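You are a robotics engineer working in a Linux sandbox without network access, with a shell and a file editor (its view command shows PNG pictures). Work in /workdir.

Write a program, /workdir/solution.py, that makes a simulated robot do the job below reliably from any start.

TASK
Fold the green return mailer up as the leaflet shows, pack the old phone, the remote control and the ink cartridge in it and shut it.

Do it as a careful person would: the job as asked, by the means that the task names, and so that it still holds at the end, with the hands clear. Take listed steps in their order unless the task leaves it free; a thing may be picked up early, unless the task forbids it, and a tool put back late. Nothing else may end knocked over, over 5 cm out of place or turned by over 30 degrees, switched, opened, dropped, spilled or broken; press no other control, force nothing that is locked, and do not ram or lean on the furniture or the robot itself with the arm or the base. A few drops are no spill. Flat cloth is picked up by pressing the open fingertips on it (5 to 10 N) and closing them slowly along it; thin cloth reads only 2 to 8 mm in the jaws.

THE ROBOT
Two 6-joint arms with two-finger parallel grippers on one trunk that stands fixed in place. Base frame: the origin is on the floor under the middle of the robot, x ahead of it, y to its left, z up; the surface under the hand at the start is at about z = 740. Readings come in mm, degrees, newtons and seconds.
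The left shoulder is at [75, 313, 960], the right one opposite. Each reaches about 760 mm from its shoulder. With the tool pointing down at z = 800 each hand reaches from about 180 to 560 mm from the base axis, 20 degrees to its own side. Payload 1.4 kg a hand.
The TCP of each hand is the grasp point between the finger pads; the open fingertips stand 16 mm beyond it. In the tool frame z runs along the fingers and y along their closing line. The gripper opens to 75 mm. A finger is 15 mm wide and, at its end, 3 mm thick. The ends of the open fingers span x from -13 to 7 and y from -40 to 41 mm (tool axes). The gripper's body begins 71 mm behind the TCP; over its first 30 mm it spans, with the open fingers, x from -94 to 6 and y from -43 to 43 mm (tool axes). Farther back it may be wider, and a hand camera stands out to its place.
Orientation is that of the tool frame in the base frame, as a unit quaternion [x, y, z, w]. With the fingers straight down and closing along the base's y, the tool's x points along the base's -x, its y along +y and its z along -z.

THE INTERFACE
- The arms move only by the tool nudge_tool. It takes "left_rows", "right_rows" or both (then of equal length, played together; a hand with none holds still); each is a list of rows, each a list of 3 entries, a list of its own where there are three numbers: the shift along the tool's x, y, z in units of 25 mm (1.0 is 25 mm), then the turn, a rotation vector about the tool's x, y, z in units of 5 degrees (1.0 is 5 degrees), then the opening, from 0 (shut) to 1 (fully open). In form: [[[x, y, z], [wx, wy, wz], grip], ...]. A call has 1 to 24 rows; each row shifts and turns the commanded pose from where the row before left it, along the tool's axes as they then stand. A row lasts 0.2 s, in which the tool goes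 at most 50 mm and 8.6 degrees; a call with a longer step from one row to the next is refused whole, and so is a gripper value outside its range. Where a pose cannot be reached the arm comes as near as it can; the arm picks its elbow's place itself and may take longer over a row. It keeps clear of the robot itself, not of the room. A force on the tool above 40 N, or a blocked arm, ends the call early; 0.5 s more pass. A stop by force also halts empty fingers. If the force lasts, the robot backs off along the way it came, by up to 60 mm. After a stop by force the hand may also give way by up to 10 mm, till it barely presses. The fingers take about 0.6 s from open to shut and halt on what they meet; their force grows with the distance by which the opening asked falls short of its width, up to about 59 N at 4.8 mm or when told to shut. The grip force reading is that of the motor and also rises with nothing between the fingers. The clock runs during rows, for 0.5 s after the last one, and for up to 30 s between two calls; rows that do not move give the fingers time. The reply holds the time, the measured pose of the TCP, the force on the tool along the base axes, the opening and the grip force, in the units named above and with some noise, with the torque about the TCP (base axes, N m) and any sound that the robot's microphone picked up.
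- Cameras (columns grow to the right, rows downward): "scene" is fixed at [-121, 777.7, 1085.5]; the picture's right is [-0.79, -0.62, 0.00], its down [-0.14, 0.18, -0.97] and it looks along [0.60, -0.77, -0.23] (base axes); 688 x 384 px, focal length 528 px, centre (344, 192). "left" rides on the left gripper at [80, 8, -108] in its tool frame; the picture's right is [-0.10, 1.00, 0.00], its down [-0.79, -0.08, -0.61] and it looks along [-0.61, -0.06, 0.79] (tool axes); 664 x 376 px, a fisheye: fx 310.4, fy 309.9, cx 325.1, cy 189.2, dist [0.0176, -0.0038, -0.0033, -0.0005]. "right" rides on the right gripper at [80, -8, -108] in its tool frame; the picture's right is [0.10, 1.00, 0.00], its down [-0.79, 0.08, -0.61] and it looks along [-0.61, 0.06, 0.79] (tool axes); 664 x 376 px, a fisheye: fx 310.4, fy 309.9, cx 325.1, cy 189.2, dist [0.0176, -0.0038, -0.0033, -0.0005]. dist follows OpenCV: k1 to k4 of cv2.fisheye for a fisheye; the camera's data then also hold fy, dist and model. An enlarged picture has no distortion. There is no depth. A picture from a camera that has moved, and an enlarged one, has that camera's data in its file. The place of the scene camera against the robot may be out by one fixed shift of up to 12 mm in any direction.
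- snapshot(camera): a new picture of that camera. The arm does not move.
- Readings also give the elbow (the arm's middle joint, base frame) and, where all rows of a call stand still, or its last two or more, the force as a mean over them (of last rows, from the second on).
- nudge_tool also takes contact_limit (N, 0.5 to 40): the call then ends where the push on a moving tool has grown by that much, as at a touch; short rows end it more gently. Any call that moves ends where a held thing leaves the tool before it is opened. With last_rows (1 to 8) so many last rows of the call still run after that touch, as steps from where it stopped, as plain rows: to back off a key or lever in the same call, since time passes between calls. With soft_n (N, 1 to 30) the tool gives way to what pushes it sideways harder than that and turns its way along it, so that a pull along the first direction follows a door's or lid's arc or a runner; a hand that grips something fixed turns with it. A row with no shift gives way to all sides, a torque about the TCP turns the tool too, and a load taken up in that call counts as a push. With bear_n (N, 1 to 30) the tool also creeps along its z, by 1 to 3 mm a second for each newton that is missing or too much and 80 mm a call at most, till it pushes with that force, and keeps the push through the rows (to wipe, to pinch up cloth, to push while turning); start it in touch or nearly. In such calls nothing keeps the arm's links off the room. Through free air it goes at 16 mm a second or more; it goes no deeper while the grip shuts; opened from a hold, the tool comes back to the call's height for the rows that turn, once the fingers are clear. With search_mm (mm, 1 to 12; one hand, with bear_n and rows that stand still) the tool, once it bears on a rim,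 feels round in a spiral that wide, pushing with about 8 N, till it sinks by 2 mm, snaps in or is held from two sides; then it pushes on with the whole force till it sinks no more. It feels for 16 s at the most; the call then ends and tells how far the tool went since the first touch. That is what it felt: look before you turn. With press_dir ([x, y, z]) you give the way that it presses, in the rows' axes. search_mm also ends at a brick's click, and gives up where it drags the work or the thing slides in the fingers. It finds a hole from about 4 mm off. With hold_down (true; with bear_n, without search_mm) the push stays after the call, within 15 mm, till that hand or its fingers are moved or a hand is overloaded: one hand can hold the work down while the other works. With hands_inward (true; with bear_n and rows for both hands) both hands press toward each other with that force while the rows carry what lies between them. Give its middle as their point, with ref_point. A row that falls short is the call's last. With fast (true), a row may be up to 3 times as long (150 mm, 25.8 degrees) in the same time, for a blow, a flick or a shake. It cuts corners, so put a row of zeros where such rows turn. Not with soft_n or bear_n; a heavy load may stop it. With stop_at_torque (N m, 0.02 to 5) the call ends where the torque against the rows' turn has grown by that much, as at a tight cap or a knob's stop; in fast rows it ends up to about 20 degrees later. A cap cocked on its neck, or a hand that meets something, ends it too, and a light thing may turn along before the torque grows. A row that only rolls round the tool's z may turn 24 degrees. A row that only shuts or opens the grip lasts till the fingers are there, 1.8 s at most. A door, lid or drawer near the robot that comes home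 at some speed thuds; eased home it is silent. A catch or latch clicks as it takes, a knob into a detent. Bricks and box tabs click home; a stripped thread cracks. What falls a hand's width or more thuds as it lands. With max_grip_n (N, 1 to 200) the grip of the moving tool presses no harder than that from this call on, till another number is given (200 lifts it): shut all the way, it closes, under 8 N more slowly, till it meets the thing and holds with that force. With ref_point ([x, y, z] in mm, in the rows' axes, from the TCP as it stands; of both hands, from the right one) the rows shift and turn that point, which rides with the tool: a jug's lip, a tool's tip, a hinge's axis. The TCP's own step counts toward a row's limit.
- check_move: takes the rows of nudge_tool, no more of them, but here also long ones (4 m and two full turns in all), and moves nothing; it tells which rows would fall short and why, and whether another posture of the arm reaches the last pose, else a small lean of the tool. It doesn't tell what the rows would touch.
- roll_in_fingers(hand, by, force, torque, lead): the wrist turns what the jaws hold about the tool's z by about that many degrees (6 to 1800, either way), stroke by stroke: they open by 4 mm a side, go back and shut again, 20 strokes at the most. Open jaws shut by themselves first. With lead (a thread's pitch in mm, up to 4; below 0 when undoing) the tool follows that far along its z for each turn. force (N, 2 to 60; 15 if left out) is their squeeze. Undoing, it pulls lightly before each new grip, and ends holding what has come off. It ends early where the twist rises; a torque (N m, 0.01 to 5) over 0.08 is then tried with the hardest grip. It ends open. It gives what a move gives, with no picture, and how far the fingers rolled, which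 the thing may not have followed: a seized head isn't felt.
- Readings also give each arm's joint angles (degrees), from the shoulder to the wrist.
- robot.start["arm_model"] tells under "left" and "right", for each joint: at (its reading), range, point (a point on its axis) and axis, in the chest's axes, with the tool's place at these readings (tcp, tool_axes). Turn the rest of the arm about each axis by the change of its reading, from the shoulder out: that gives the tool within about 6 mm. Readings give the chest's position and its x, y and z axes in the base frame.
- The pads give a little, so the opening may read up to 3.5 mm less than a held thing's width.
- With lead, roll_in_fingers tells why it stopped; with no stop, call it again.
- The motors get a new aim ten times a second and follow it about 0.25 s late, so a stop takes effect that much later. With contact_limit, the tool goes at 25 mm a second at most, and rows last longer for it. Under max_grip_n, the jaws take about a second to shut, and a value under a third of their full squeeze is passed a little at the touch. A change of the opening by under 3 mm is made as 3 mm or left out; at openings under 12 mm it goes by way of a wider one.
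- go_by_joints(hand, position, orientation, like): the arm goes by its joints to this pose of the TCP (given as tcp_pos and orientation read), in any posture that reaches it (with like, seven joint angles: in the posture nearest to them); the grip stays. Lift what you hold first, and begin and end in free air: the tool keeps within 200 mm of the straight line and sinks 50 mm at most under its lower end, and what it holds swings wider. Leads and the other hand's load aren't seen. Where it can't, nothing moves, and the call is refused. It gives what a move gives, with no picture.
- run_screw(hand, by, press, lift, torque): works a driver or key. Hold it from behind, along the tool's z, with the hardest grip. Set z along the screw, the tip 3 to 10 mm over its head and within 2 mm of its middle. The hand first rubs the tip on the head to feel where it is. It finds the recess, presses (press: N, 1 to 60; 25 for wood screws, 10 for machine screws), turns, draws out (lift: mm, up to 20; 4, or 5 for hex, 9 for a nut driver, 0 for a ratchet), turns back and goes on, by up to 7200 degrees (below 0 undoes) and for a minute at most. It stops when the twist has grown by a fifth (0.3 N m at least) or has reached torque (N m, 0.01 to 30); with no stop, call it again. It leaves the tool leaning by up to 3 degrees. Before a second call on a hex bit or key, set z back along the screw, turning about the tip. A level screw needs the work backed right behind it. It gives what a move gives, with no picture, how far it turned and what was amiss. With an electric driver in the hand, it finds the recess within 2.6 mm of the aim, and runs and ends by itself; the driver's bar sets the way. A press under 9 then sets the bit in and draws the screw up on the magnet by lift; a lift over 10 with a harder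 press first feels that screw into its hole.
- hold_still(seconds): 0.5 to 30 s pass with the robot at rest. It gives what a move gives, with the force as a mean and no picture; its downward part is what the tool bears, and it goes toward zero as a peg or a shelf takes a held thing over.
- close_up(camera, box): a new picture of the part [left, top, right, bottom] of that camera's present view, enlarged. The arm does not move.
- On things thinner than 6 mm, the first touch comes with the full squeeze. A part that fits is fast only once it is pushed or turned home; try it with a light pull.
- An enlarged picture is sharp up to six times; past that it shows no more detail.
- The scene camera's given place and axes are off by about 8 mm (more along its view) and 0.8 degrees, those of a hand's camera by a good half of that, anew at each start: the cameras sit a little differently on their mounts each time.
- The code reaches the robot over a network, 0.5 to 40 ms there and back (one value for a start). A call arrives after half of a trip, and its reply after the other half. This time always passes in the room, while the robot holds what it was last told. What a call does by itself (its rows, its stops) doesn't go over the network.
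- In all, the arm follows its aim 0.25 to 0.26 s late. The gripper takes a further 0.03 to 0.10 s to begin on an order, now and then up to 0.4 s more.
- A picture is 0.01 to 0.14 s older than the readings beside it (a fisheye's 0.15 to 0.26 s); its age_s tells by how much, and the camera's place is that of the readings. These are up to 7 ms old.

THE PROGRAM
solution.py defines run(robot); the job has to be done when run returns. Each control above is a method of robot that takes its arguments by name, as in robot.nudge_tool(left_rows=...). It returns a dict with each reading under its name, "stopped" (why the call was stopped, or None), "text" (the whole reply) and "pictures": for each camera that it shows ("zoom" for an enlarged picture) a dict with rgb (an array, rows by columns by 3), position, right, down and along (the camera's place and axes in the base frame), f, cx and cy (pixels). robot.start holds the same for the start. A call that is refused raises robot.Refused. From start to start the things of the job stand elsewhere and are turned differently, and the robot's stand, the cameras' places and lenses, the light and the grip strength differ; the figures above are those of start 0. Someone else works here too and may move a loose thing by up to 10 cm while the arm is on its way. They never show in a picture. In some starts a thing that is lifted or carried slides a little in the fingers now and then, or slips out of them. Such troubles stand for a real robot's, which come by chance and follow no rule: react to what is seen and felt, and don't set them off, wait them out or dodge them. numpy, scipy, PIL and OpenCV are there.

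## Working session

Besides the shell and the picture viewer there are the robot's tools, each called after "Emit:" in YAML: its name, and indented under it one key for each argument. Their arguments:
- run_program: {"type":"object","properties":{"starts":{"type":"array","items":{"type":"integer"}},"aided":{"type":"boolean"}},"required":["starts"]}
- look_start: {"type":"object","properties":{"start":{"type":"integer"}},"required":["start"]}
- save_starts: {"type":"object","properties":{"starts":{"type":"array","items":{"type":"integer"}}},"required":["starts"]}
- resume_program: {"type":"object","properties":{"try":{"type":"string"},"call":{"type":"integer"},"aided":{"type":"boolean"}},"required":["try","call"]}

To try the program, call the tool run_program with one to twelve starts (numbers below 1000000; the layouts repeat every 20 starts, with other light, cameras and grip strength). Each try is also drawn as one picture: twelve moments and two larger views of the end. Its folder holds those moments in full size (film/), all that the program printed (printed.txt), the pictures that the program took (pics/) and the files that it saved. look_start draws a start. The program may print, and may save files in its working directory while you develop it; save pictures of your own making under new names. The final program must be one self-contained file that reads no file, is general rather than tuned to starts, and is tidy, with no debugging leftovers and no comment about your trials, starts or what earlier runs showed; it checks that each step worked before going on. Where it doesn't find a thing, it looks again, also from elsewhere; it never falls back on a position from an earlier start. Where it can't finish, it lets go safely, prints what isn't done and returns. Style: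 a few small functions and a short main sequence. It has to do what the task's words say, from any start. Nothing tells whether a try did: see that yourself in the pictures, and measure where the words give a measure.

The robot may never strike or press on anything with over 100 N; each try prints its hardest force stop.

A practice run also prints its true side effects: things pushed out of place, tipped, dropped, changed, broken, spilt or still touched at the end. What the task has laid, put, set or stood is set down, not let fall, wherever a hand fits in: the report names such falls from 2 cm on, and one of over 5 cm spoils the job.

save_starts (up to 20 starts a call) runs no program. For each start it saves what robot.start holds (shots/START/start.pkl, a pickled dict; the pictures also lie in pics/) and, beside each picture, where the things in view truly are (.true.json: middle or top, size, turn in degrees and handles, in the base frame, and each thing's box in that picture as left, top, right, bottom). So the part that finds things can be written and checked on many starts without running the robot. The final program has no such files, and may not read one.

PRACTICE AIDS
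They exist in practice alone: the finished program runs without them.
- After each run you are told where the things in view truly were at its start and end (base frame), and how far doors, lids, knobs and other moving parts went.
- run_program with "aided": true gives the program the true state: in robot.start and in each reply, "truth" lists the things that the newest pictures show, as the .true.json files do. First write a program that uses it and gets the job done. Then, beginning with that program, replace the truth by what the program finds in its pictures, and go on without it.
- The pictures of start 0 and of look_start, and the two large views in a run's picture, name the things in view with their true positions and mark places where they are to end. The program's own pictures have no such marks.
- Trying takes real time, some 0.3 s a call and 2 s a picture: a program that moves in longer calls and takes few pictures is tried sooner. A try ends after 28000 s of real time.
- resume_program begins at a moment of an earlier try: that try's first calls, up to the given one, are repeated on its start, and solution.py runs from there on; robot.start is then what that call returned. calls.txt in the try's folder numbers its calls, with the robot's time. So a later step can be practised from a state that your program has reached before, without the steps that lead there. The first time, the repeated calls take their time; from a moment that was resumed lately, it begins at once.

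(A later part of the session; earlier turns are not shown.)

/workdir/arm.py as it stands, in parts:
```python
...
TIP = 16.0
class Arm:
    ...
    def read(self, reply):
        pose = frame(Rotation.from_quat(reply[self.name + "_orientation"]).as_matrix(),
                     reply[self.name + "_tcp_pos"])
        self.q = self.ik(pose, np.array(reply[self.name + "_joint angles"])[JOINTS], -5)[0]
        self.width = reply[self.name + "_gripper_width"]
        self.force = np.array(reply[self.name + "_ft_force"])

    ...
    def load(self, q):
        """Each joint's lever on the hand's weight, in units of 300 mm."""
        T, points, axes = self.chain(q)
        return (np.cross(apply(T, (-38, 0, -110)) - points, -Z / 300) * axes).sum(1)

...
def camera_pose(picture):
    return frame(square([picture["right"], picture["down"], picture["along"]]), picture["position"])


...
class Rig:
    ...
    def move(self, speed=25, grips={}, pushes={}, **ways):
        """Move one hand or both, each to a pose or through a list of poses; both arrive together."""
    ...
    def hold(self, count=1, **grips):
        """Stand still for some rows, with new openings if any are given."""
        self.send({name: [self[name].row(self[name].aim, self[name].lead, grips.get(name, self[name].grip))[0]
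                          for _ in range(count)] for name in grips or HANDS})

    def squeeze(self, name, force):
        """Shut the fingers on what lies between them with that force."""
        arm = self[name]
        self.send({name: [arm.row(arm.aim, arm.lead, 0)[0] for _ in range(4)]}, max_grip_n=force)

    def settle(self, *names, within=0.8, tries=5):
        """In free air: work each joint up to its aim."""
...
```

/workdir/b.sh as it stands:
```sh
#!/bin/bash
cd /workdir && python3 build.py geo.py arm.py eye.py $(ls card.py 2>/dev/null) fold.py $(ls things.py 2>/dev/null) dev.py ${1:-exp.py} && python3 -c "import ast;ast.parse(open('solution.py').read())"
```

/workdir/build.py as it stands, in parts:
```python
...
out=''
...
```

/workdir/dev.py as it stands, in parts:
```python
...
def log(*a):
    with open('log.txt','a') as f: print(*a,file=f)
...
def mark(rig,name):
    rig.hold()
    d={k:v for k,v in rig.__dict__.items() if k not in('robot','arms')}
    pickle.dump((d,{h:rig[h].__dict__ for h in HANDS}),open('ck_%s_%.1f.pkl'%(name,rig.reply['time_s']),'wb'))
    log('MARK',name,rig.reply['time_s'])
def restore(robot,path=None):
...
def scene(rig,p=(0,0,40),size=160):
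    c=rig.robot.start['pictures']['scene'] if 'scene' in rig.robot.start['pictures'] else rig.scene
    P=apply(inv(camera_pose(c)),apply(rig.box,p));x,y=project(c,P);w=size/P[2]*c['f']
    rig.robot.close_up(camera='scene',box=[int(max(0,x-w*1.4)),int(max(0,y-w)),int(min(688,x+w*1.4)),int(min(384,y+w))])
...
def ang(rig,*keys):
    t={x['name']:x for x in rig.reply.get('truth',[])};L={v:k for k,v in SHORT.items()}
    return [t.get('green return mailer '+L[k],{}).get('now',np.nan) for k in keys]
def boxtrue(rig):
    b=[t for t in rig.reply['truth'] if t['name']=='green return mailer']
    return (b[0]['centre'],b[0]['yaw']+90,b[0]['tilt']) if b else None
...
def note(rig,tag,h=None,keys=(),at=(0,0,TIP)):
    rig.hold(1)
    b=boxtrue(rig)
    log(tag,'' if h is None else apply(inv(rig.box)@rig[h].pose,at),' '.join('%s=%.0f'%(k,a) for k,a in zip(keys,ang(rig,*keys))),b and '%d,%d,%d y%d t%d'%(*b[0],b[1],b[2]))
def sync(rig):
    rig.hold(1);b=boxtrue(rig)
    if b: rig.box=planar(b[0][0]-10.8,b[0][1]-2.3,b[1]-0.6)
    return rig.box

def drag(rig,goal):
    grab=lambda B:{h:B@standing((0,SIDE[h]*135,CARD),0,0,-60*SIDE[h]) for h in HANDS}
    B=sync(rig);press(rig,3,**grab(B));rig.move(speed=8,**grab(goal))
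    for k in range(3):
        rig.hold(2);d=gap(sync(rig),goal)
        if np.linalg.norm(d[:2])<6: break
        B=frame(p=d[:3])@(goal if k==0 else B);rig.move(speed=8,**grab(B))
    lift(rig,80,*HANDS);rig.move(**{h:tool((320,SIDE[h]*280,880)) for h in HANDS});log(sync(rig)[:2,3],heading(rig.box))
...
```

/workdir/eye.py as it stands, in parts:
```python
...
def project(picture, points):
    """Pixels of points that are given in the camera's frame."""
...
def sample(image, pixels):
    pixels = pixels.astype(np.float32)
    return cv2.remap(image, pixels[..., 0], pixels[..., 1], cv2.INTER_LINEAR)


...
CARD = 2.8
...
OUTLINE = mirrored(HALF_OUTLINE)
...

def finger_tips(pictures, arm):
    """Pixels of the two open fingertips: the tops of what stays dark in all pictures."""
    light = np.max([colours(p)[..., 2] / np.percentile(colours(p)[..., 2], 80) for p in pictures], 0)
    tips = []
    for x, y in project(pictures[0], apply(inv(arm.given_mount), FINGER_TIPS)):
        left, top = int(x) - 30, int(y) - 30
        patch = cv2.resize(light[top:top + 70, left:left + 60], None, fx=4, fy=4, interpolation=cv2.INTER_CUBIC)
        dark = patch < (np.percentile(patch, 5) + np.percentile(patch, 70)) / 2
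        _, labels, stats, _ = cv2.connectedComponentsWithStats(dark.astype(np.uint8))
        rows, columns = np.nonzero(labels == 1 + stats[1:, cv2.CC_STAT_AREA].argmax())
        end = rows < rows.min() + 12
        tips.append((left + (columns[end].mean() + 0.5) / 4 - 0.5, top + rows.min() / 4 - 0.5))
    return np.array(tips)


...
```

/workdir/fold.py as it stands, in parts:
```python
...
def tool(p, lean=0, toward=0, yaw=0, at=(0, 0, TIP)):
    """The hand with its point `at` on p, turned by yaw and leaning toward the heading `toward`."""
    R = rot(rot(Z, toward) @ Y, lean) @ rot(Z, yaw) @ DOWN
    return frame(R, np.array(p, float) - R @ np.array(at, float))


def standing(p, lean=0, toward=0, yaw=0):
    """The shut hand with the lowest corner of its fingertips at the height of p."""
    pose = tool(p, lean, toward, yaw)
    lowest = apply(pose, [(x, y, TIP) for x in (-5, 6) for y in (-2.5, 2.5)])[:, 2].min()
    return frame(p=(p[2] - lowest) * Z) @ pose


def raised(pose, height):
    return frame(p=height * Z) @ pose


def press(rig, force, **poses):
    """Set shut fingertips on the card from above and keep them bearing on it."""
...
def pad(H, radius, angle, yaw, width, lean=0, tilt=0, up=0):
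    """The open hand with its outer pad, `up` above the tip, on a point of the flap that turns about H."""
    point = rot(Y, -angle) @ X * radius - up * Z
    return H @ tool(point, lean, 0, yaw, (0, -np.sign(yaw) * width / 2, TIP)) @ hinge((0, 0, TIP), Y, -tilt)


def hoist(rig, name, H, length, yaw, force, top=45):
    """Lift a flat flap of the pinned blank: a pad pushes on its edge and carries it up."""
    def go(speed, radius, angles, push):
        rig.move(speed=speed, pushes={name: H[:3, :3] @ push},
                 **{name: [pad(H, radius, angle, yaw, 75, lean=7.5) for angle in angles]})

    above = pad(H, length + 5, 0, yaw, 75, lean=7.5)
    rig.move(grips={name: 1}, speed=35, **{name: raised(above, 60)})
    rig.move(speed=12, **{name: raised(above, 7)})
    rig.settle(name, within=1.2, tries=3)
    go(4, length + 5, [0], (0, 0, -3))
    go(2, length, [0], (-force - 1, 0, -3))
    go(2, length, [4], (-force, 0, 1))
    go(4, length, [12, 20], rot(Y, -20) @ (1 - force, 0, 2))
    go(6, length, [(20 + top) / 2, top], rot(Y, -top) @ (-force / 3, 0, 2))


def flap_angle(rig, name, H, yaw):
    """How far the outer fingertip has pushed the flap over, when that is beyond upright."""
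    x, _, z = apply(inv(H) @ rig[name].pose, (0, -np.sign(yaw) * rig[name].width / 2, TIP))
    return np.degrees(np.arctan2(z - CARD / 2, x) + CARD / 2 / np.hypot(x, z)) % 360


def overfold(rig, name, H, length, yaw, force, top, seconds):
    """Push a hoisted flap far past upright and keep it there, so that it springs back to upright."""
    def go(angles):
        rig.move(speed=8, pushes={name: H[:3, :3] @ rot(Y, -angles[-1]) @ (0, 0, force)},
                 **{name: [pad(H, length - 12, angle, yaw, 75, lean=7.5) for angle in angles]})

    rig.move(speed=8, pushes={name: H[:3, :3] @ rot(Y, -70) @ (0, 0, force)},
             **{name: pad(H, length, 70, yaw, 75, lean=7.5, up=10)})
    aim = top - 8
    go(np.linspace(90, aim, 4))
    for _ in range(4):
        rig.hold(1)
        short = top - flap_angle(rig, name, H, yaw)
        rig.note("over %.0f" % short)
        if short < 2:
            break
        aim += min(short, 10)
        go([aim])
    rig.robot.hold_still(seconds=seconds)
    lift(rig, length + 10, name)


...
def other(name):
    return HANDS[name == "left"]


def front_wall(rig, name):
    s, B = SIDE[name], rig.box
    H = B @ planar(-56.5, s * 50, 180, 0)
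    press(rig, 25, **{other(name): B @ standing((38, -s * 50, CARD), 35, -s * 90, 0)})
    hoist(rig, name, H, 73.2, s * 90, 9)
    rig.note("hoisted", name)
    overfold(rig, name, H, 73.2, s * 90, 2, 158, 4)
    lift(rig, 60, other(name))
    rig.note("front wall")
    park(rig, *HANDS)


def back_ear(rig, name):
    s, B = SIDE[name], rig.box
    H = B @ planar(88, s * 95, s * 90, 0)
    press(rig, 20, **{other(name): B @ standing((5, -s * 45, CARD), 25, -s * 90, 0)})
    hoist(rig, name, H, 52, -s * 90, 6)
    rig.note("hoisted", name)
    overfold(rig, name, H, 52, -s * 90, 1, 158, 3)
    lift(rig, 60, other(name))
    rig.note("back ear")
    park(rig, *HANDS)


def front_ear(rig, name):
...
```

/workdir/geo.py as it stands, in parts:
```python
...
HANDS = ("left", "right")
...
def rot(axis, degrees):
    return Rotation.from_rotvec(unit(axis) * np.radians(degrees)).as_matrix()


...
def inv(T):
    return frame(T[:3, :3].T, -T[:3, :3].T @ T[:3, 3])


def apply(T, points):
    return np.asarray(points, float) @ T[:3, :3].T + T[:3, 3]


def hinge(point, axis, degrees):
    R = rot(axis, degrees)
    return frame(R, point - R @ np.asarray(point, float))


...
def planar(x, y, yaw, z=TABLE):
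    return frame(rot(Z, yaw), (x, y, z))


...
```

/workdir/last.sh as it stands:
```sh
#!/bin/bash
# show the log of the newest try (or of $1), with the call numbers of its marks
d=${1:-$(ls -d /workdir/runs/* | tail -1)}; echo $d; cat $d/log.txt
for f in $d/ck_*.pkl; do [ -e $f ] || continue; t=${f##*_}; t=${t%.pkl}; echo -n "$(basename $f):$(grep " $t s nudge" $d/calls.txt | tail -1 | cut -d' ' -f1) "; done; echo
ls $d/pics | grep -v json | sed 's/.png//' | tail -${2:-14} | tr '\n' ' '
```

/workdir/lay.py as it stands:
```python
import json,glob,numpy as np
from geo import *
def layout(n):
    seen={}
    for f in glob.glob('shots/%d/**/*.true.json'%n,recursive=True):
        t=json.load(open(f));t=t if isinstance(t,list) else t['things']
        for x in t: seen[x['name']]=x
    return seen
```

```bash
cd /workdir && cat > exp.py <<'E'
def trial(robot):
    rig=restore(robot)
    h,o='left','right';B=sync(rig);L=73.2;yaw=90
    press(rig,25,**{o:B@standing((10,-40,CARD),35,-90,0)})
    for lean,force,down,up in((7.5,9,3,1),(7.5,9,8,0),(3,9,8,0),(3,5,5,0),(15,9,8,0),(15,5,5,0),(3,14,8,0)):
        B=sync(rig);H=B@planar(-56.5,50,180,0);out=[]
        def seen():
            rig.hold(1);p=apply(inv(H)@rig[h].pose,(0,-37.5,TIP));out.append('%.1f,%.1f:%.1f'%(p[0],p[2],ang(rig,'F')[0]))
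        def go(speed,r,angles,push):
            rig.move(speed=speed,pushes={h:H[:3,:3]@push},**{h:[pad(H,r,a,yaw,75,lean=lean) for a in angles]});seen()
        above=pad(H,L+5,0,yaw,75,lean=lean)
        try:
            rig.move(grips={h:1},speed=35,pushes={h:0*Z},**{h:raised(above,30)});rig.move(speed=12,**{h:raised(above,7)});rig.settle(h,within=1.2,tries=3)
            go(4,L+5,[0],(0,0,-down));go(2,L,[0],(-3,0,-down));go(2,L,[0],(-force,0,-down));go(2,L,[0],(-force,0,0))
            go(2,L,[3],(-force,0,up));go(2,L,[6],(-force,0,up));go(2,L,[9],(-force,0,up))
        except Failed as e: out.append('refused')
        log(lean,force,down,up,*out,boxtrue(rig)[:2])
        rig.move(speed=8,pushes={h:0*Z},**{h:raised(rig[h].goal,4)})
E
./b.sh
```

```text
(no output)
```

Emit:
resume_program:
  try: "027_start5"
  call: 80
  aided: true

```text
start 5: the program ran to its end; ended at 212 s after 128 calls; force stops 2, the hardest at 40 N; side effects: none; picture: runs/034_start5/film.png
truly, at the start (base frame, mm): green return mailer middle [303.0, 58.0, 741.0], turned -92.0 degrees; old phone middle [527.0, -242.0, 748.0], turned -64.0 degrees; green return mailer inside top [307.0, 57.0, 743.0], turned -92.0 degrees; remote control middle [517.0, 308.0, 748.0], turned -3.0 degrees; ink cartridge middle [599.0, 212.0, 748.0], turned -90.0 degrees; green return mailer right wall top middle [297.0, -117.0, 741.0], turned to 0.0 degrees (shut 90.0, open 0.0); green return mailer right outer wall middle [298.0, -77.0, 741.0], turned to -0.0 degrees (shut 90.0, open 0.0); green return mailer right inner wall middle [295.0, -156.0, 741.0], turned to 0.0 degrees (shut 90.0, open 0.0); green return mailer right back ear middle [390.0, -66.0, 741.0],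 turned to 0.0 degrees (shut 90.0, open 0.0); green return mailer right front ear middle [207.0, -59.0, 741.0], turned to -0.0 degrees (shut 90.0, open 0.0); green return mailer right lid wing middle [483.0, -63.0, 741.0], turned to 0.0 degrees (shut 90.0, open 0.0); green return mailer back wall middle [397.0, 54.0, 741.0], turned to -0.0 degrees (shut 90.0, open 0.0); green return mailer front wall middle [211.0, 61.0, 741.0], turned to -0.0 degrees (shut 90.0, open 0.0); green return mailer lid middle [488.0, 51.0, 741.0], turned to -0.0 degrees (shut 90.0, open 0.0); green return mailer left inner wall middle [311.0, 271.0, 741.0], turned to 0.0 degrees (shut 90.0, open 0.0); green return mailer left back ear middle [399.0, 174.0, 741.0], turned to 0.0 degrees (shut 90.0, open 0.0)
truly, at the end (base frame, mm): green return mailer middle [449.0, -24.0, 742.0], turned -107.0 degrees; old phone middle [526.0, -245.0, 748.0], turned -66.0 degrees; green return mailer inside top [453.0, -26.0, 743.0], turned -107.0 degrees; remote control middle [517.0, 308.0, 748.0], turned -3.0 degrees; ink cartridge middle [608.0, 212.0, 748.0], turned -86.0 degrees; green return mailer front wall middle [360.0, 3.0, 742.0], turned to -0.0 degrees (shut 90.0, open 0.0); green return mailer left front ear middle [396.0, 117.0, 742.0], turned to 0.0 degrees (shut 90.0, open 0.0); green return mailer right front ear middle [326.0, -113.0, 742.0], turned to 0.0 degrees (shut 90.0, open 0.0); green return mailer right outer wall middle [410.0, -154.0, 742.0], turned to -0.0 degrees (shut 90.0, open 0.0); green return mailer left outer wall middle [488.0, 105.0, 742.0], turned to -0.0 degrees (shut 90.0, open 0.0); green return mailer right wall top middle [398.0, -192.0, 742.0], turned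 to 0.1 degrees (shut 90.0, open 0.0); green return mailer left wall top middle [500.0, 143.0, 742.0], turned to 0.0 degrees (shut 90.0, open 0.0); green return mailer back wall middle [538.0, -51.0, 741.0], turned to 0.0 degrees (shut 90.0, open 0.0); green return mailer right back ear middle [502.0, -166.0, 742.0], turned to 0.0 degrees (shut 90.0, open 0.0); green return mailer left inner wall middle [511.0, 180.0, 742.0], turned to -0.0 degrees (shut 90.0, open 0.0); green return mailer right inner wall middle [387.0, -229.0, 742.0], turned to -0.0 degrees (shut 90.0, open 0.0)
truly, parts that move: green return mailer right wall top turns from 90 (shut) to 0 (open) degrees: 0 at the start, 0 to 0.2 on the way, 0.1 at the end; green return mailer right outer wall turns from 90 (shut) to 0 (open) degrees: -0 at the start, -0 to 0.3 on the way, -0 at the end; green return mailer right inner wall turns from 90 (shut) to 0 (open) degrees: 0 at the start, 0 to 0 on the way, -0 at the end; green return mailer right back ear turns from 90 (shut) to 0 (open) degrees: 0 at the start, 0 to 0 on the way, 0 at the end; green return mailer right front ear turns from 90 (shut) to 0 (open) degrees: -0 at the start, -0 to -0 on the way, 0 at the end; green return mailer right lid wing turns from 90 (shut) to 0 (open) degrees: 0 at the start, 0 to 0 on the way, 0 at the end; green return mailer back wall turns from 90 (shut) to 0 (open) degrees: -0 at the start, -0 to 0.1 on the way, 0 at the end; green return mailer front wall turns from 90 (shut) to 0 (open) degrees: -0 at the start, -0 to 7.5 on the way, -0 at the end
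```

```bash
cd /workdir && ./last.sh
```

```text
/workdir/runs/034_start5
restored /workdir/runs/027_start5/ck_x345_94.6.pkl 0.8999999999999204
7.5 9 3 1 78.5,1.1:0.0 75.6,1.5:0.0 refused ([351.0, 13.0, 741.0], 1.0)
7.5 9 8 0 80.1,1.0:0.0 77.7,1.0:0.0 75.3,1.4:0.0 48.5,2.8:0.3 28.6,9.4:0.4 24.9,13.8:0.4 24.7,17.9:0.4 ([376.0, 8.0, 741.0], -6.0)
3 9 8 0 80.9,0.1:0.3 77.8,1.1:0.0 70.6,0.7:0.0 58.8,1.9:0.1 52.0,3.8:1.0 47.4,6.1:2.5 44.4,9.4:5.0 ([397.0, 0.0, 742.0], -8.0)
3 5 5 0 80.7,0.5:0.6 77.1,1.0:0.3 73.4,0.8:0.2 67.9,1.2:0.2 66.7,3.5:0.9 65.7,3.8:1.4 65.2,6.8:3.5 ([400.0, -1.0, 742.0], -9.0)
15 9 8 0 83.3,0.6:0.8 80.6,1.0:0.8 78.5,1.6:0.8 51.9,4.5:2.2 48.0,6.8:3.1 45.8,10.0:5.5 45.2,12.6:7.5 ([419.0, -12.0, 742.0], -13.0)
15 5 5 0 refused ([418.0, -12.0, 741.0], -13.0)
3 14 8 0 82.4,-0.2:0.0 79.5,0.6:0.0 53.5,1.0:-0.0 32.0,2.7:-0.0 refused ([449.0, -24.0, 742.0], -17.0)
ls: cannot access '/workdir/runs/034_start5/pics': No such file or directory
```

```bash
cd /workdir
cat > exp.py <<'E'
def trial(robot):
    rig=restore(robot)
    drag(rig,planar(372,5,0));mark(rig,'x372')
    h='left';L=73.2;yaw=90;arm=rig[h]
    for v,bear,sq,foot in((50,14,6,2),(50,14,10,2),(50,20,14,2),(0,14,10,-6),(0,14,6,-6)):
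        B=sync(rig);H=B@planar(-56.5,v,180,0);out=[]
        def seen():
            rig.hold(1);p=apply(inv(H)@arm.pose,[(0,-arm.width/2,TIP),(0,arm.width/2,TIP)]);out.append('[%.1f,%.1f %.1f,%.1f F%.1f]'%(*p[:,[0,2]].ravel(),ang(rig,'F')[0]))
        def pose(angle,width):
            return raised(H@hinge((foot-2,0,CARD),Y,-angle)@tool((foot,0,CARD),2.2,0,yaw,(0,width/2,TIP)),-0.5)
        try:
            rig.move(grips={h:1},**{h:raised(pose(0,75),30)});rig.move(speed=12,**{h:raised(pose(0,75),7)});rig.settle(h)
            arm.pusher=np.array([0,25,TIP]);rig.move(speed=4,**{h:pose(0,75)});rig.move(pushes={h:-bear*Z},**{h:pose(0,75)});seen()
            rig.squeeze(h,sq);w=arm.width;arm.pusher=np.array([0,w/2,TIP]);seen()
            for a in(4,8,12):
                rig.move(speed=4,**{h:pose(a,w)});seen()
            rig.move(speed=4,**{h:pose(0,w)})
        except Failed as e: out.append(str(e)[:60])
        log(v,bear,sq,*out,boxtrue(rig)[:2])
        rig.move(speed=8,pushes={h:0*Z},grips={h:1},**{h:raised(arm.goal,4)})
E
./b.sh
```

```text
(no output)
```

Emit:
resume_program:
  try: "027_start5"
  call: 80
  aided: true

```text
start 5: the program ran to its end; ended at 247 s after 123 calls; force stops 0; side effects: none; picture: runs/035_start5/film.png
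truly, at the start (base frame, mm): green return mailer middle [303.0, 58.0, 741.0], turned -92.0 degrees; old phone middle [527.0, -242.0, 748.0], turned -64.0 degrees; green return mailer inside top [307.0, 57.0, 743.0], turned -92.0 degrees; remote control middle [517.0, 308.0, 748.0], turned -3.0 degrees; ink cartridge middle [599.0, 212.0, 748.0], turned -90.0 degrees; green return mailer right wall top middle [297.0, -117.0, 741.0], turned to 0.0 degrees (shut 90.0, open 0.0); green return mailer right outer wall middle [298.0, -77.0, 741.0], turned to -0.0 degrees (shut 90.0, open 0.0); green return mailer right inner wall middle [295.0, -156.0, 741.0], turned to 0.0 degrees (shut 90.0, open 0.0); green return mailer right back ear middle [390.0, -66.0, 741.0], turned to 0.0 degrees (shut 90.0, open 0.0); green return mailer right front ear middle [207.0, -59.0, 741.0], turned to -0.0 degrees (shut 90.0, open 0.0); green return mailer right lid wing middle [483.0, -63.0, 741.0], turned to 0.0 degrees (shut 90.0, open 0.0); green return mailer back wall middle [397.0, 54.0, 741.0], turned to -0.0 degrees (shut 90.0, open 0.0); green return mailer front wall middle [211.0, 61.0, 741.0], turned to -0.0 degrees (shut 90.0, open 0.0); green return mailer lid middle [488.0, 51.0, 741.0], turned to -0.0 degrees (shut 90.0, open 0.0); green return mailer left inner wall middle [311.0, 271.0, 741.0], turned to 0.0 degrees (shut 90.0, open 0.0); green return mailer left back ear middle [399.0, 174.0, 741.0], turned to 0.0 degrees (shut 90.0, open 0.0)
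truly, at the end (base frame, mm): green return mailer middle [377.0, 10.0, 742.0], turned -89.0 degrees; old phone middle [527.0, -242.0, 748.0], turned -64.0 degrees; green return mailer inside top [381.0, 10.0, 743.0], turned -89.0 degrees; remote control middle [517.0, 308.0, 748.0], turned -3.0 degrees; ink cartridge middle [599.0, 212.0, 748.0], turned -90.0 degrees; green return mailer front wall middle [284.0, 8.0, 742.0], turned to 1.3 degrees (shut 90.0, open 0.0); green return mailer left front ear middle [283.0, 128.0, 742.0], turned to 0.2 degrees (shut 90.0, open 0.0); green return mailer right front ear middle [288.0, -112.0, 742.0], turned to 0.0 degrees (shut 90.0, open 0.0); green return mailer left outer wall middle [374.0, 145.0, 742.0], turned to 0.1 degrees (shut 90.0, open 0.0); green return mailer right outer wall middle [380.0, -125.0, 742.0], turned to 0.1 degrees (shut 90.0, open 0.0); green return mailer right inner wall middle [381.0, -204.0, 742.0], turned to -0.0 degrees (shut 90.0, open 0.0); green return mailer back wall middle [470.0, 12.0, 742.0], turned to -0.0 degrees (shut 90.0, open 0.0); green return mailer left wall top middle [373.0, 185.0, 742.0], turned to 0.0 degrees (shut 90.0, open 0.0); green return mailer right wall top middle [381.0, -165.0, 742.0], turned to 0.1 degrees (shut 90.0, open 0.0); green return mailer left back ear middle [466.0, 132.0, 742.0], turned to 0.0 degrees (shut 90.0, open 0.0); green return mailer right back ear middle [471.0, -108.0, 742.0], turned to 0.0 degrees (shut 90.0, open 0.0)
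truly, parts that move: green return mailer right wall top turns from 90 (shut) to 0 (open) degrees: 0 at the start, 0 to 0.2 on the way, 0.1 at the end; green return mailer right outer wall turns from 90 (shut) to 0 (open) degrees: -0 at the start, -0 to 0.1 on the way, 0.1 at the end; green return mailer right inner wall turns from 90 (shut) to 0 (open) degrees: 0 at the start, 0 to 0 on the way, -0 at the end; green return mailer right back ear turns from 90 (shut) to 0 (open) degrees: 0 at the start, 0 to 0 on the way, 0 at the end; green return mailer right front ear turns from 90 (shut) to 0 (open) degrees: -0 at the start, -0 to -0 on the way, 0 at the end; green return mailer right lid wing turns from 90 (shut) to 0 (open) degrees: 0 at the start, 0 to 0 on the way, 0 at the end; green return mailer back wall turns from 90 (shut) to 0 (open) degrees: -0 at the start, -0.1 to -0 on the way, -0 at the end; green return mailer front wall turns from 90 (shut) to 0 (open) degrees: -0 at the start, -0 to 13 on the way, 1.3 at the end
```

```bash
cd /workdir && ./last.sh
```

```text
/workdir/runs/035_start5
restored /workdir/runs/027_start5/ck_x345_94.6.pkl 0.8999999999999204
[367.2   5.7] 0.4
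MARK x372 115.4
50 14 6 [79.0,-0.3 4.0,2.1 F0.0] [76.9,-0.3 6.7,1.9 F0.0] [74.4,5.3 7.1,2.2 F4.3] [73.7,10.4 6.7,2.7 F8.3] [72.8,14.6 6.5,2.9 F11.7] ([377.0, 9.0, 742.0], 1.0)
50 14 10 [79.1,-0.1 4.1,2.2 F0.1] [75.9,-0.3 7.4,1.9 F0.0] [74.3,5.2 5.8,2.2 F4.5] [73.9,10.0 5.7,2.6 F8.2] [72.7,15.2 5.2,2.9 F12.3] ([376.0, 9.0, 742.0], 1.0)
50 20 14 [79.4,-1.0 5.0,1.3 F0.1] [78.4,-1.4 9.0,0.6 F0.1] [75.0,4.5 5.7,1.3 F4.4] [74.0,9.5 5.1,1.7 F8.3] [73.1,14.0 4.8,1.6 F12.2] ([375.0, 9.0, 742.0], 1.0)
0 14 10 [71.5,-0.3 -3.4,2.1 F0.0] [69.6,-0.3 -1.1,1.9 F0.1] [64.6,5.7 1.2,2.4 F4.8] [64.2,9.4 1.2,2.3 F8.1] [62.6,13.5 2.5,2.5 F12.0] ([375.0, 9.0, 741.0], 1.0)
0 14 6 [70.0,-0.4 -4.9,2.0 F0.1] [66.7,-0.2 -0.7,2.1 F0.1] [65.2,5.3 -1.9,2.3 F4.9] [64.5,9.9 -2.0,2.4 F9.1] [63.6,14.2 -2.3,2.4 F13.0] ([376.0, 10.0, 741.0], 1.0)
ck_x372_115.4.pkl:98 ls: cannot access '/workdir/runs/035_start5/pics': No such file or directory
```

```bash
cd /workdir
python3 - <<'E'
s=open('fold.py').read()
a=s.index('def hoist(');b=s.index('def flap_angle(')
s=s[:a]+'''def prise(rig, name, H, length, yaw, top):
    """Lift a flat flap: one fingertip bears on the card by the crease while the other pad takes the edge."""
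    arm, inner = rig[name], np.sign(yaw)
    foot = min(length + 6 - 75, 3.0)

    def pose(angle):
        edge = rot(Y, -angle) @ X * length - foot * X
        flat = tool((foot, 0, CARD - 0.5), 2.2, 0, yaw, (0, inner * arm.width / 2, TIP))
        return H @ hinge((foot - 2, 0, CARD), Y, -np.degrees(np.arctan2(edge[2], edge[0]))) @ flat

    rig.hold(1, **{name: 1})
    rig.move(speed=35, **{name: raised(pose(0), 70)})
    rig.move(speed=12, **{name: raised(pose(0), 7)})
    rig.settle(name)
    arm.pusher = np.array([0, inner * 25, TIP])
    rig.move(speed=4, **{name: pose(0)})
    rig.move(pushes={name: -14 * Z}, **{name: pose(0)})
    rig.squeeze(name, 8)
    arm.pusher = np.array([0, inner * arm.width / 2, TIP])
    rig.move(speed=4, **{name: pose(6)})
    rig.move(speed=8, **{name: [pose(angle) for angle in np.linspace(12, top, 4)]})
    rig.note("prised", name)
    rig.move(speed=4, pushes={name: 0 * Z}, **{name: raised(arm.goal, 3)})
    rig.hold(3, **{name: 1})
    arm.pusher = TIP * Z


def carry(rig, name, H, length, yaw, start):
    """Put the outer pad behind the edge of a flap that stands at `start` degrees, and carry it up."""
    def at(radius, angle, up):
        return pad(H, radius, angle, yaw, 75, lean=12, up=up)

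    height = length * np.sin(np.radians(start))
    rig.move(speed=16, **{name: [raised(at(length + 8, 0, 0), height + 14), raised(at(length + 6, 0, 0), 1)]})
    rig.note("behind", name)
    rig.move(speed=4, pushes={name: H[:3, :3] @ (-4, 0, 0)}, **{name: at(length, start, height - 1)})
    rig.move(speed=8, pushes={name: H[:3, :3] @ rot(Y, -70) @ (-1, 0, 2)},
             **{name: [at(length, angle, min(height, 14)) for angle in np.linspace(start + 10, 70, 5)]})
    rig.note("carried", name)


'''+s[b:]
s=s.replace('''    rig.move(speed=8, pushes={name: H[:3, :3] @ rot(Y, -70) @ (0, 0, force)},
             **{name: pad(H, length, 70, yaw, 75, lean=7.5, up=10)})
''','').replace("pad(H, length - 12, angle, yaw, 75, lean=7.5)","pad(H, length - 12, angle, yaw, 75, lean=12)")
s=s.replace('''    press(rig, 25, **{other(name): B @ standing((38, -s * 50, CARD), 35, -s * 90, 0)})
    hoist(rig, name, H, 73.2, s * 90, 9)
    rig.note("hoisted", name)
''','''    prise(rig, name, H, 73.2, s * 90, 32)
    rig.move(**{name: raised(pad(H, 80, 0, s * 90, 75), 40)})
    press(rig, 22, **{other(name): B @ standing((38, -s * 40, CARD), 35, -s * 90, 0)})
    carry(rig, name, H, 73.2, s * 90, 11)
''').replace('''    press(rig, 20, **{other(name): B @ standing((5, -s * 45, CARD), 25, -s * 90, 0)})
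    hoist(rig, name, H, 52, -s * 90, 6)
    rig.note("hoisted", name)
''','''    prise(rig, name, H, 52, -s * 90, 38)
    rig.move(**{name: raised(pad(H, 60, 0, -s * 90, 75), 40)})
    press(rig, 20, **{other(name): B @ standing((5, -s * 45, CARD), 25, -s * 90, 0)})
    carry(rig, name, H, 52, -s * 90, 14)
''')
open('fold.py','w').write(s)
E
cat > exp.py <<'E'
def trial(robot):
    rig=restore(robot)
    sync(rig);front_wall(rig,'left');mark(rig,'F')
    for h in HANDS: sync(rig);back_ear(rig,h)
    mark(rig,'be')
    for h in HANDS: sync(rig);front_ear(rig,h)
    mark(rig,'fe');scene(rig,(0,0,40))
E
./b.sh
```

```text
(no output)
```

Emit:
resume_program:
  try: "035_start5"
  call: 98
  aided: true

```text
start 5: the program ran to its end; ended at 260 s after 99 calls; force stops 0; side effects: return box back is still touched; return box right back ear is still touched; picture: runs/036_start5/film.png
truly, at the start (base frame, mm): green return mailer middle [303.0, 58.0, 741.0], turned -92.0 degrees; old phone middle [527.0, -242.0, 748.0], turned -64.0 degrees; green return mailer inside top [307.0, 57.0, 743.0], turned -92.0 degrees; remote control middle [517.0, 308.0, 748.0], turned -3.0 degrees; ink cartridge middle [599.0, 212.0, 748.0], turned -90.0 degrees; green return mailer right wall top middle [297.0, -117.0, 741.0], turned to 0.0 degrees (shut 90.0, open 0.0); green return mailer right outer wall middle [298.0, -77.0, 741.0], turned to -0.0 degrees (shut 90.0, open 0.0); green return mailer right inner wall middle [295.0, -156.0, 741.0], turned to 0.0 degrees (shut 90.0, open 0.0); green return mailer right back ear middle [390.0, -66.0, 741.0], turned to 0.0 degrees (shut 90.0, open 0.0); green return mailer right front ear middle [207.0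, -59.0, 741.0], turned to -0.0 degrees (shut 90.0, open 0.0); green return mailer right lid wing middle [483.0, -63.0, 741.0], turned to 0.0 degrees (shut 90.0, open 0.0); green return mailer back wall middle [397.0, 54.0, 741.0], turned to -0.0 degrees (shut 90.0, open 0.0); green return mailer front wall middle [211.0, 61.0, 741.0], turned to -0.0 degrees (shut 90.0, open 0.0); green return mailer lid middle [488.0, 51.0, 741.0], turned to -0.0 degrees (shut 90.0, open 0.0); green return mailer left inner wall middle [311.0, 271.0, 741.0], turned to 0.0 degrees (shut 90.0, open 0.0); green return mailer left back ear middle [399.0, 174.0, 741.0], turned to 0.0 degrees (shut 90.0, open 0.0)
truly, at the end (base frame, mm): green return mailer middle [381.0, 3.0, 742.0], turned -93.0 degrees; old phone middle [527.0, -242.0, 748.0], turned -64.0 degrees; green return mailer inside top [385.0, 3.0, 743.0], turned -93.0 degrees; remote control middle [517.0, 308.0, 748.0], turned -3.0 degrees; ink cartridge middle [599.0, 212.0, 748.0], turned -90.0 degrees; green return mailer right back ear middle [466.0, -121.0, 744.0], turned to 6.4 degrees (shut 90.0, open 0.0); green return mailer right outer wall middle [374.0, -131.0, 742.0], turned to 0.1 degrees (shut 90.0, open 0.0); green return mailer right lid wing middle [559.0, -120.0, 742.0], turned to 0.2 degrees (shut 90.0, open 0.0); green return mailer right wall top middle [372.0, -171.0, 742.0], turned to 0.1 degrees (shut 90.0, open 0.0); green return mailer back wall middle [474.0, -2.0, 741.0], turned to 0.0 degrees (shut 90.0, open 0.0); green return mailer right inner wall middle [370.0, -210.0, 742.0], turned to -0.0 degrees (shut 90.0, open 0.0); green return mailer lid middle [566.0, -6.0, 741.0], turned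 to 0.0 degrees (shut 90.0, open 0.0); green return mailer right front ear middle [305.0, -107.0, 778.0], turned to -40.4 degrees (shut 90.0, open 0.0); green return mailer front wall middle [327.0, 6.0, 778.0], turned to 94.0 degrees (shut 90.0, open 0.0); green return mailer left inner wall middle [393.0, 217.0, 742.0], turned to -0.0 degrees (shut 90.0, open 0.0); green return mailer left back ear middle [478.0, 93.0, 767.0], turned to 91.4 degrees (shut 90.0, open 0.0)
truly, parts that move: green return mailer right wall top turns from 90 (shut) to 0 (open) degrees: 0 at the start, 0 to 0.2 on the way, 0.1 at the end; green return mailer right outer wall turns from 90 (shut) to 0 (open) degrees: -0 at the start, -0 to 0.1 on the way, 0.1 at the end; green return mailer right inner wall turns from 90 (shut) to 0 (open) degrees: 0 at the start, 0 to 0 on the way, -0 at the end; green return mailer right back ear turns from 90 (shut) to 0 (open) degrees: 0 at the start, 0 to 6.4 on the way, 6.4 at the end; green return mailer right front ear turns from 90 (shut) to 0 (open) degrees: -0 at the start, -74.6 to -0 on the way, -40.4 at the end; green return mailer right lid wing turns from 90 (shut) to 0 (open) degrees: 0 at the start, 0 to 0.2 on the way, 0.2 at the end; green return mailer back wall turns from 90 (shut) to 0 (open) degrees: -0 at the start, -0.1 to -0 on the way, 0 at the end; green return mailer front wall turns from 90 (shut) to 0 (open) degrees: -0 at the start, -0 to 160.2 on the way, 94 at the end
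```

```bash
cd /workdir && ./last.sh
```

```text
/workdir/runs/036_start5
restored /workdir/runs/035_start5/ck_x372_115.4.pkl 0.39999999999997726
prised L[-90  50  21] off[-1 -0  0] w68 F=33 [376,9,741 y1 t0]
behind L[-101   56    9] off[-2  6  0] w75 F=12 [377,9,741 y1 t0]
carried L[-53  53  59] off[-8  2 -4] w75 F=60
over 18 F=139 lfe=-8 rfe=-8
over 13 F=143 lfe=-18 rfe=-18
over 8 F=148 lfe=-29 rfe=-29
over 1 F=160 lfe=-72 rfe=-72
front wall F=95 lfe=-40 rfe=-40 [376,7,741 y1 t0]
MARK F 181.1
prised L[95 94  2] off[ -0  -9 -13] w0 lbe=10 [379,13,742 y0 t0]
behind L[ 83 117   8] off[-5  1 -0] w75 [382,6,741 y-3 t0]
carried L[86 79 44] off[-2  3 -0] w75 lbe=55
over 8 lbe=141
over -4 lbe=156
back ear lbe=91 [381,5,741 y-3 t0]
FAILED ['the right hand cannot reach [ 452. -103.  773.] [ 31.  86.  14.  86. 111.  38.]']
ck_F_181.1.pkl:144 ls: cannot access '/workdir/runs/036_start5/pics': No such file or directory
```

```bash
cd /workdir
cat rect.py | head -30; python3 - <<'E'
from eye import *
from lay import layout
import pickle
tiles=[]
for n in range(20):
    S=pickle.load(open('shots/%d/start.pkl'%n,'rb'))
    xs=np.arange(860,60,-4.);ys=np.arange(520,-560,-4.)
    P=np.dstack([*np.meshgrid(xs,ys,indexing='ij'),np.full((len(xs),len(ys)),740.)])
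    img=np.zeros(P.shape,np.float32);best=np.full(P.shape[:2],-9.)
    for h in ('left','right','scene'):
        p=S['pictures'][h];C=apply(inv(camera_pose(p)),P);px=project(p,C)
        ok=(px[...,0]>0)&(px[...,0]<p['rgb'].shape[1]-1)&(px[...,1]>0)&(px[...,1]<p['rgb'].shape[0]-1)&(C[...,2]>0)
        c=sample(p['rgb'],px);sc=np.where(ok,-np.linalg.norm(C,axis=-1)/1000-(c.max(-1)<70)*2,-9)
        img[sc>best]=c[sc>best];best=np.maximum(best,sc)
    img=np.ascontiguousarray(img.astype(np.uint8))
    def poly(T,pts,col):
        q=apply(T,np.c_[pts,np.zeros(len(pts))]);cv2.polylines(img,[np.c_[(520-q[:,1])/4,(860-q[:,0])/4].round().astype(np.int32)],True,col,1)
    L=layout(n);b=L['green return mailer']
    poly(planar(*b['centre'][:2],b['yaw']+90),OUTLINE,(0,255,0));poly(planar(335,0,0),OUTLINE,(255,255,0))
    for k in('old phone','remote control','ink cartridge'):
        if k in L:
            t=L[k];poly(planar(*t['centre'][:2],t['yaw']),np.array([(1,1),(1,-1),(-1,-1),(-1,1)])*np.array(t['size'][:2])/2,(255,0,0))
    cv2.putText(img,str(n),(2,14),0,.5,(255,0,255),2);tiles.append(img)
cv2.imwrite('v/a.png',np.vstack([np.hstack(tiles[i:i+5]) for i in range(0,20,5)])[...,::-1])
E
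```

```text
import json,glob,numpy as np,cv2
from PIL import Image
# orthophoto in the box frame (u to lid, v to left), 4 px / mm
c=np.array([380,-180,743.]); a=np.radians(25)
U=np.array([np.cos(a),np.sin(a),0]);V=np.array([-np.sin(a),np.cos(a),0])
S=4
us=np.arange(-160,330,1/S);vs=np.arange(-280,280,1/S)
uu,vv=np.meshgrid(us,vs,indexing='ij')
P=c+uu[...,None]*U+vv[...,None]*V
out=np.zeros(uu.shape+(3,),np.uint8)
for f in sorted(glob.glob('runs/003_start4/pics/*zoom.png')):
    j=json.load(open(f[:-4]+'.json'));im=np.array(Image.open(f).convert('RGB'))
    d=P-j['position'];z=d@j['along']
    x=(d@j['right']/z*j['f']+j['cx']).astype(np.float32);y=(d@j['down']/z*j['f']+j['cy']).astype(np.float32)
    m=(x>2)&(x<im.shape[1]-3)&(y>2)&(y<im.shape[0]-3)
    out[m]=cv2.remap(im,x-.5,y-.5,cv2.INTER_CUBIC)[m]
np.save('v/ortho.npy',out)
o=out.astype(float)
g=((o[...,1]-o[...,0])/(o.sum(2)+1)>0.045).astype(np.uint8)
cs,h=cv2.findContours(g,cv2.RETR_CCOMP,cv2.CHAIN_APPROX_NONE)
for k in cs:
    if cv2.contourArea(k)>300:
        p=cv2.approxPolyDP(k,3,True)[:,0]
        print(cv2.contourArea(k)/16,[(round(float(us[y]),1),round(float(vs[x]),1)) for x,y in p])
Image.fromarray(out[::-1,::-1]).resize((1120,980)).save('v/a.png')
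```

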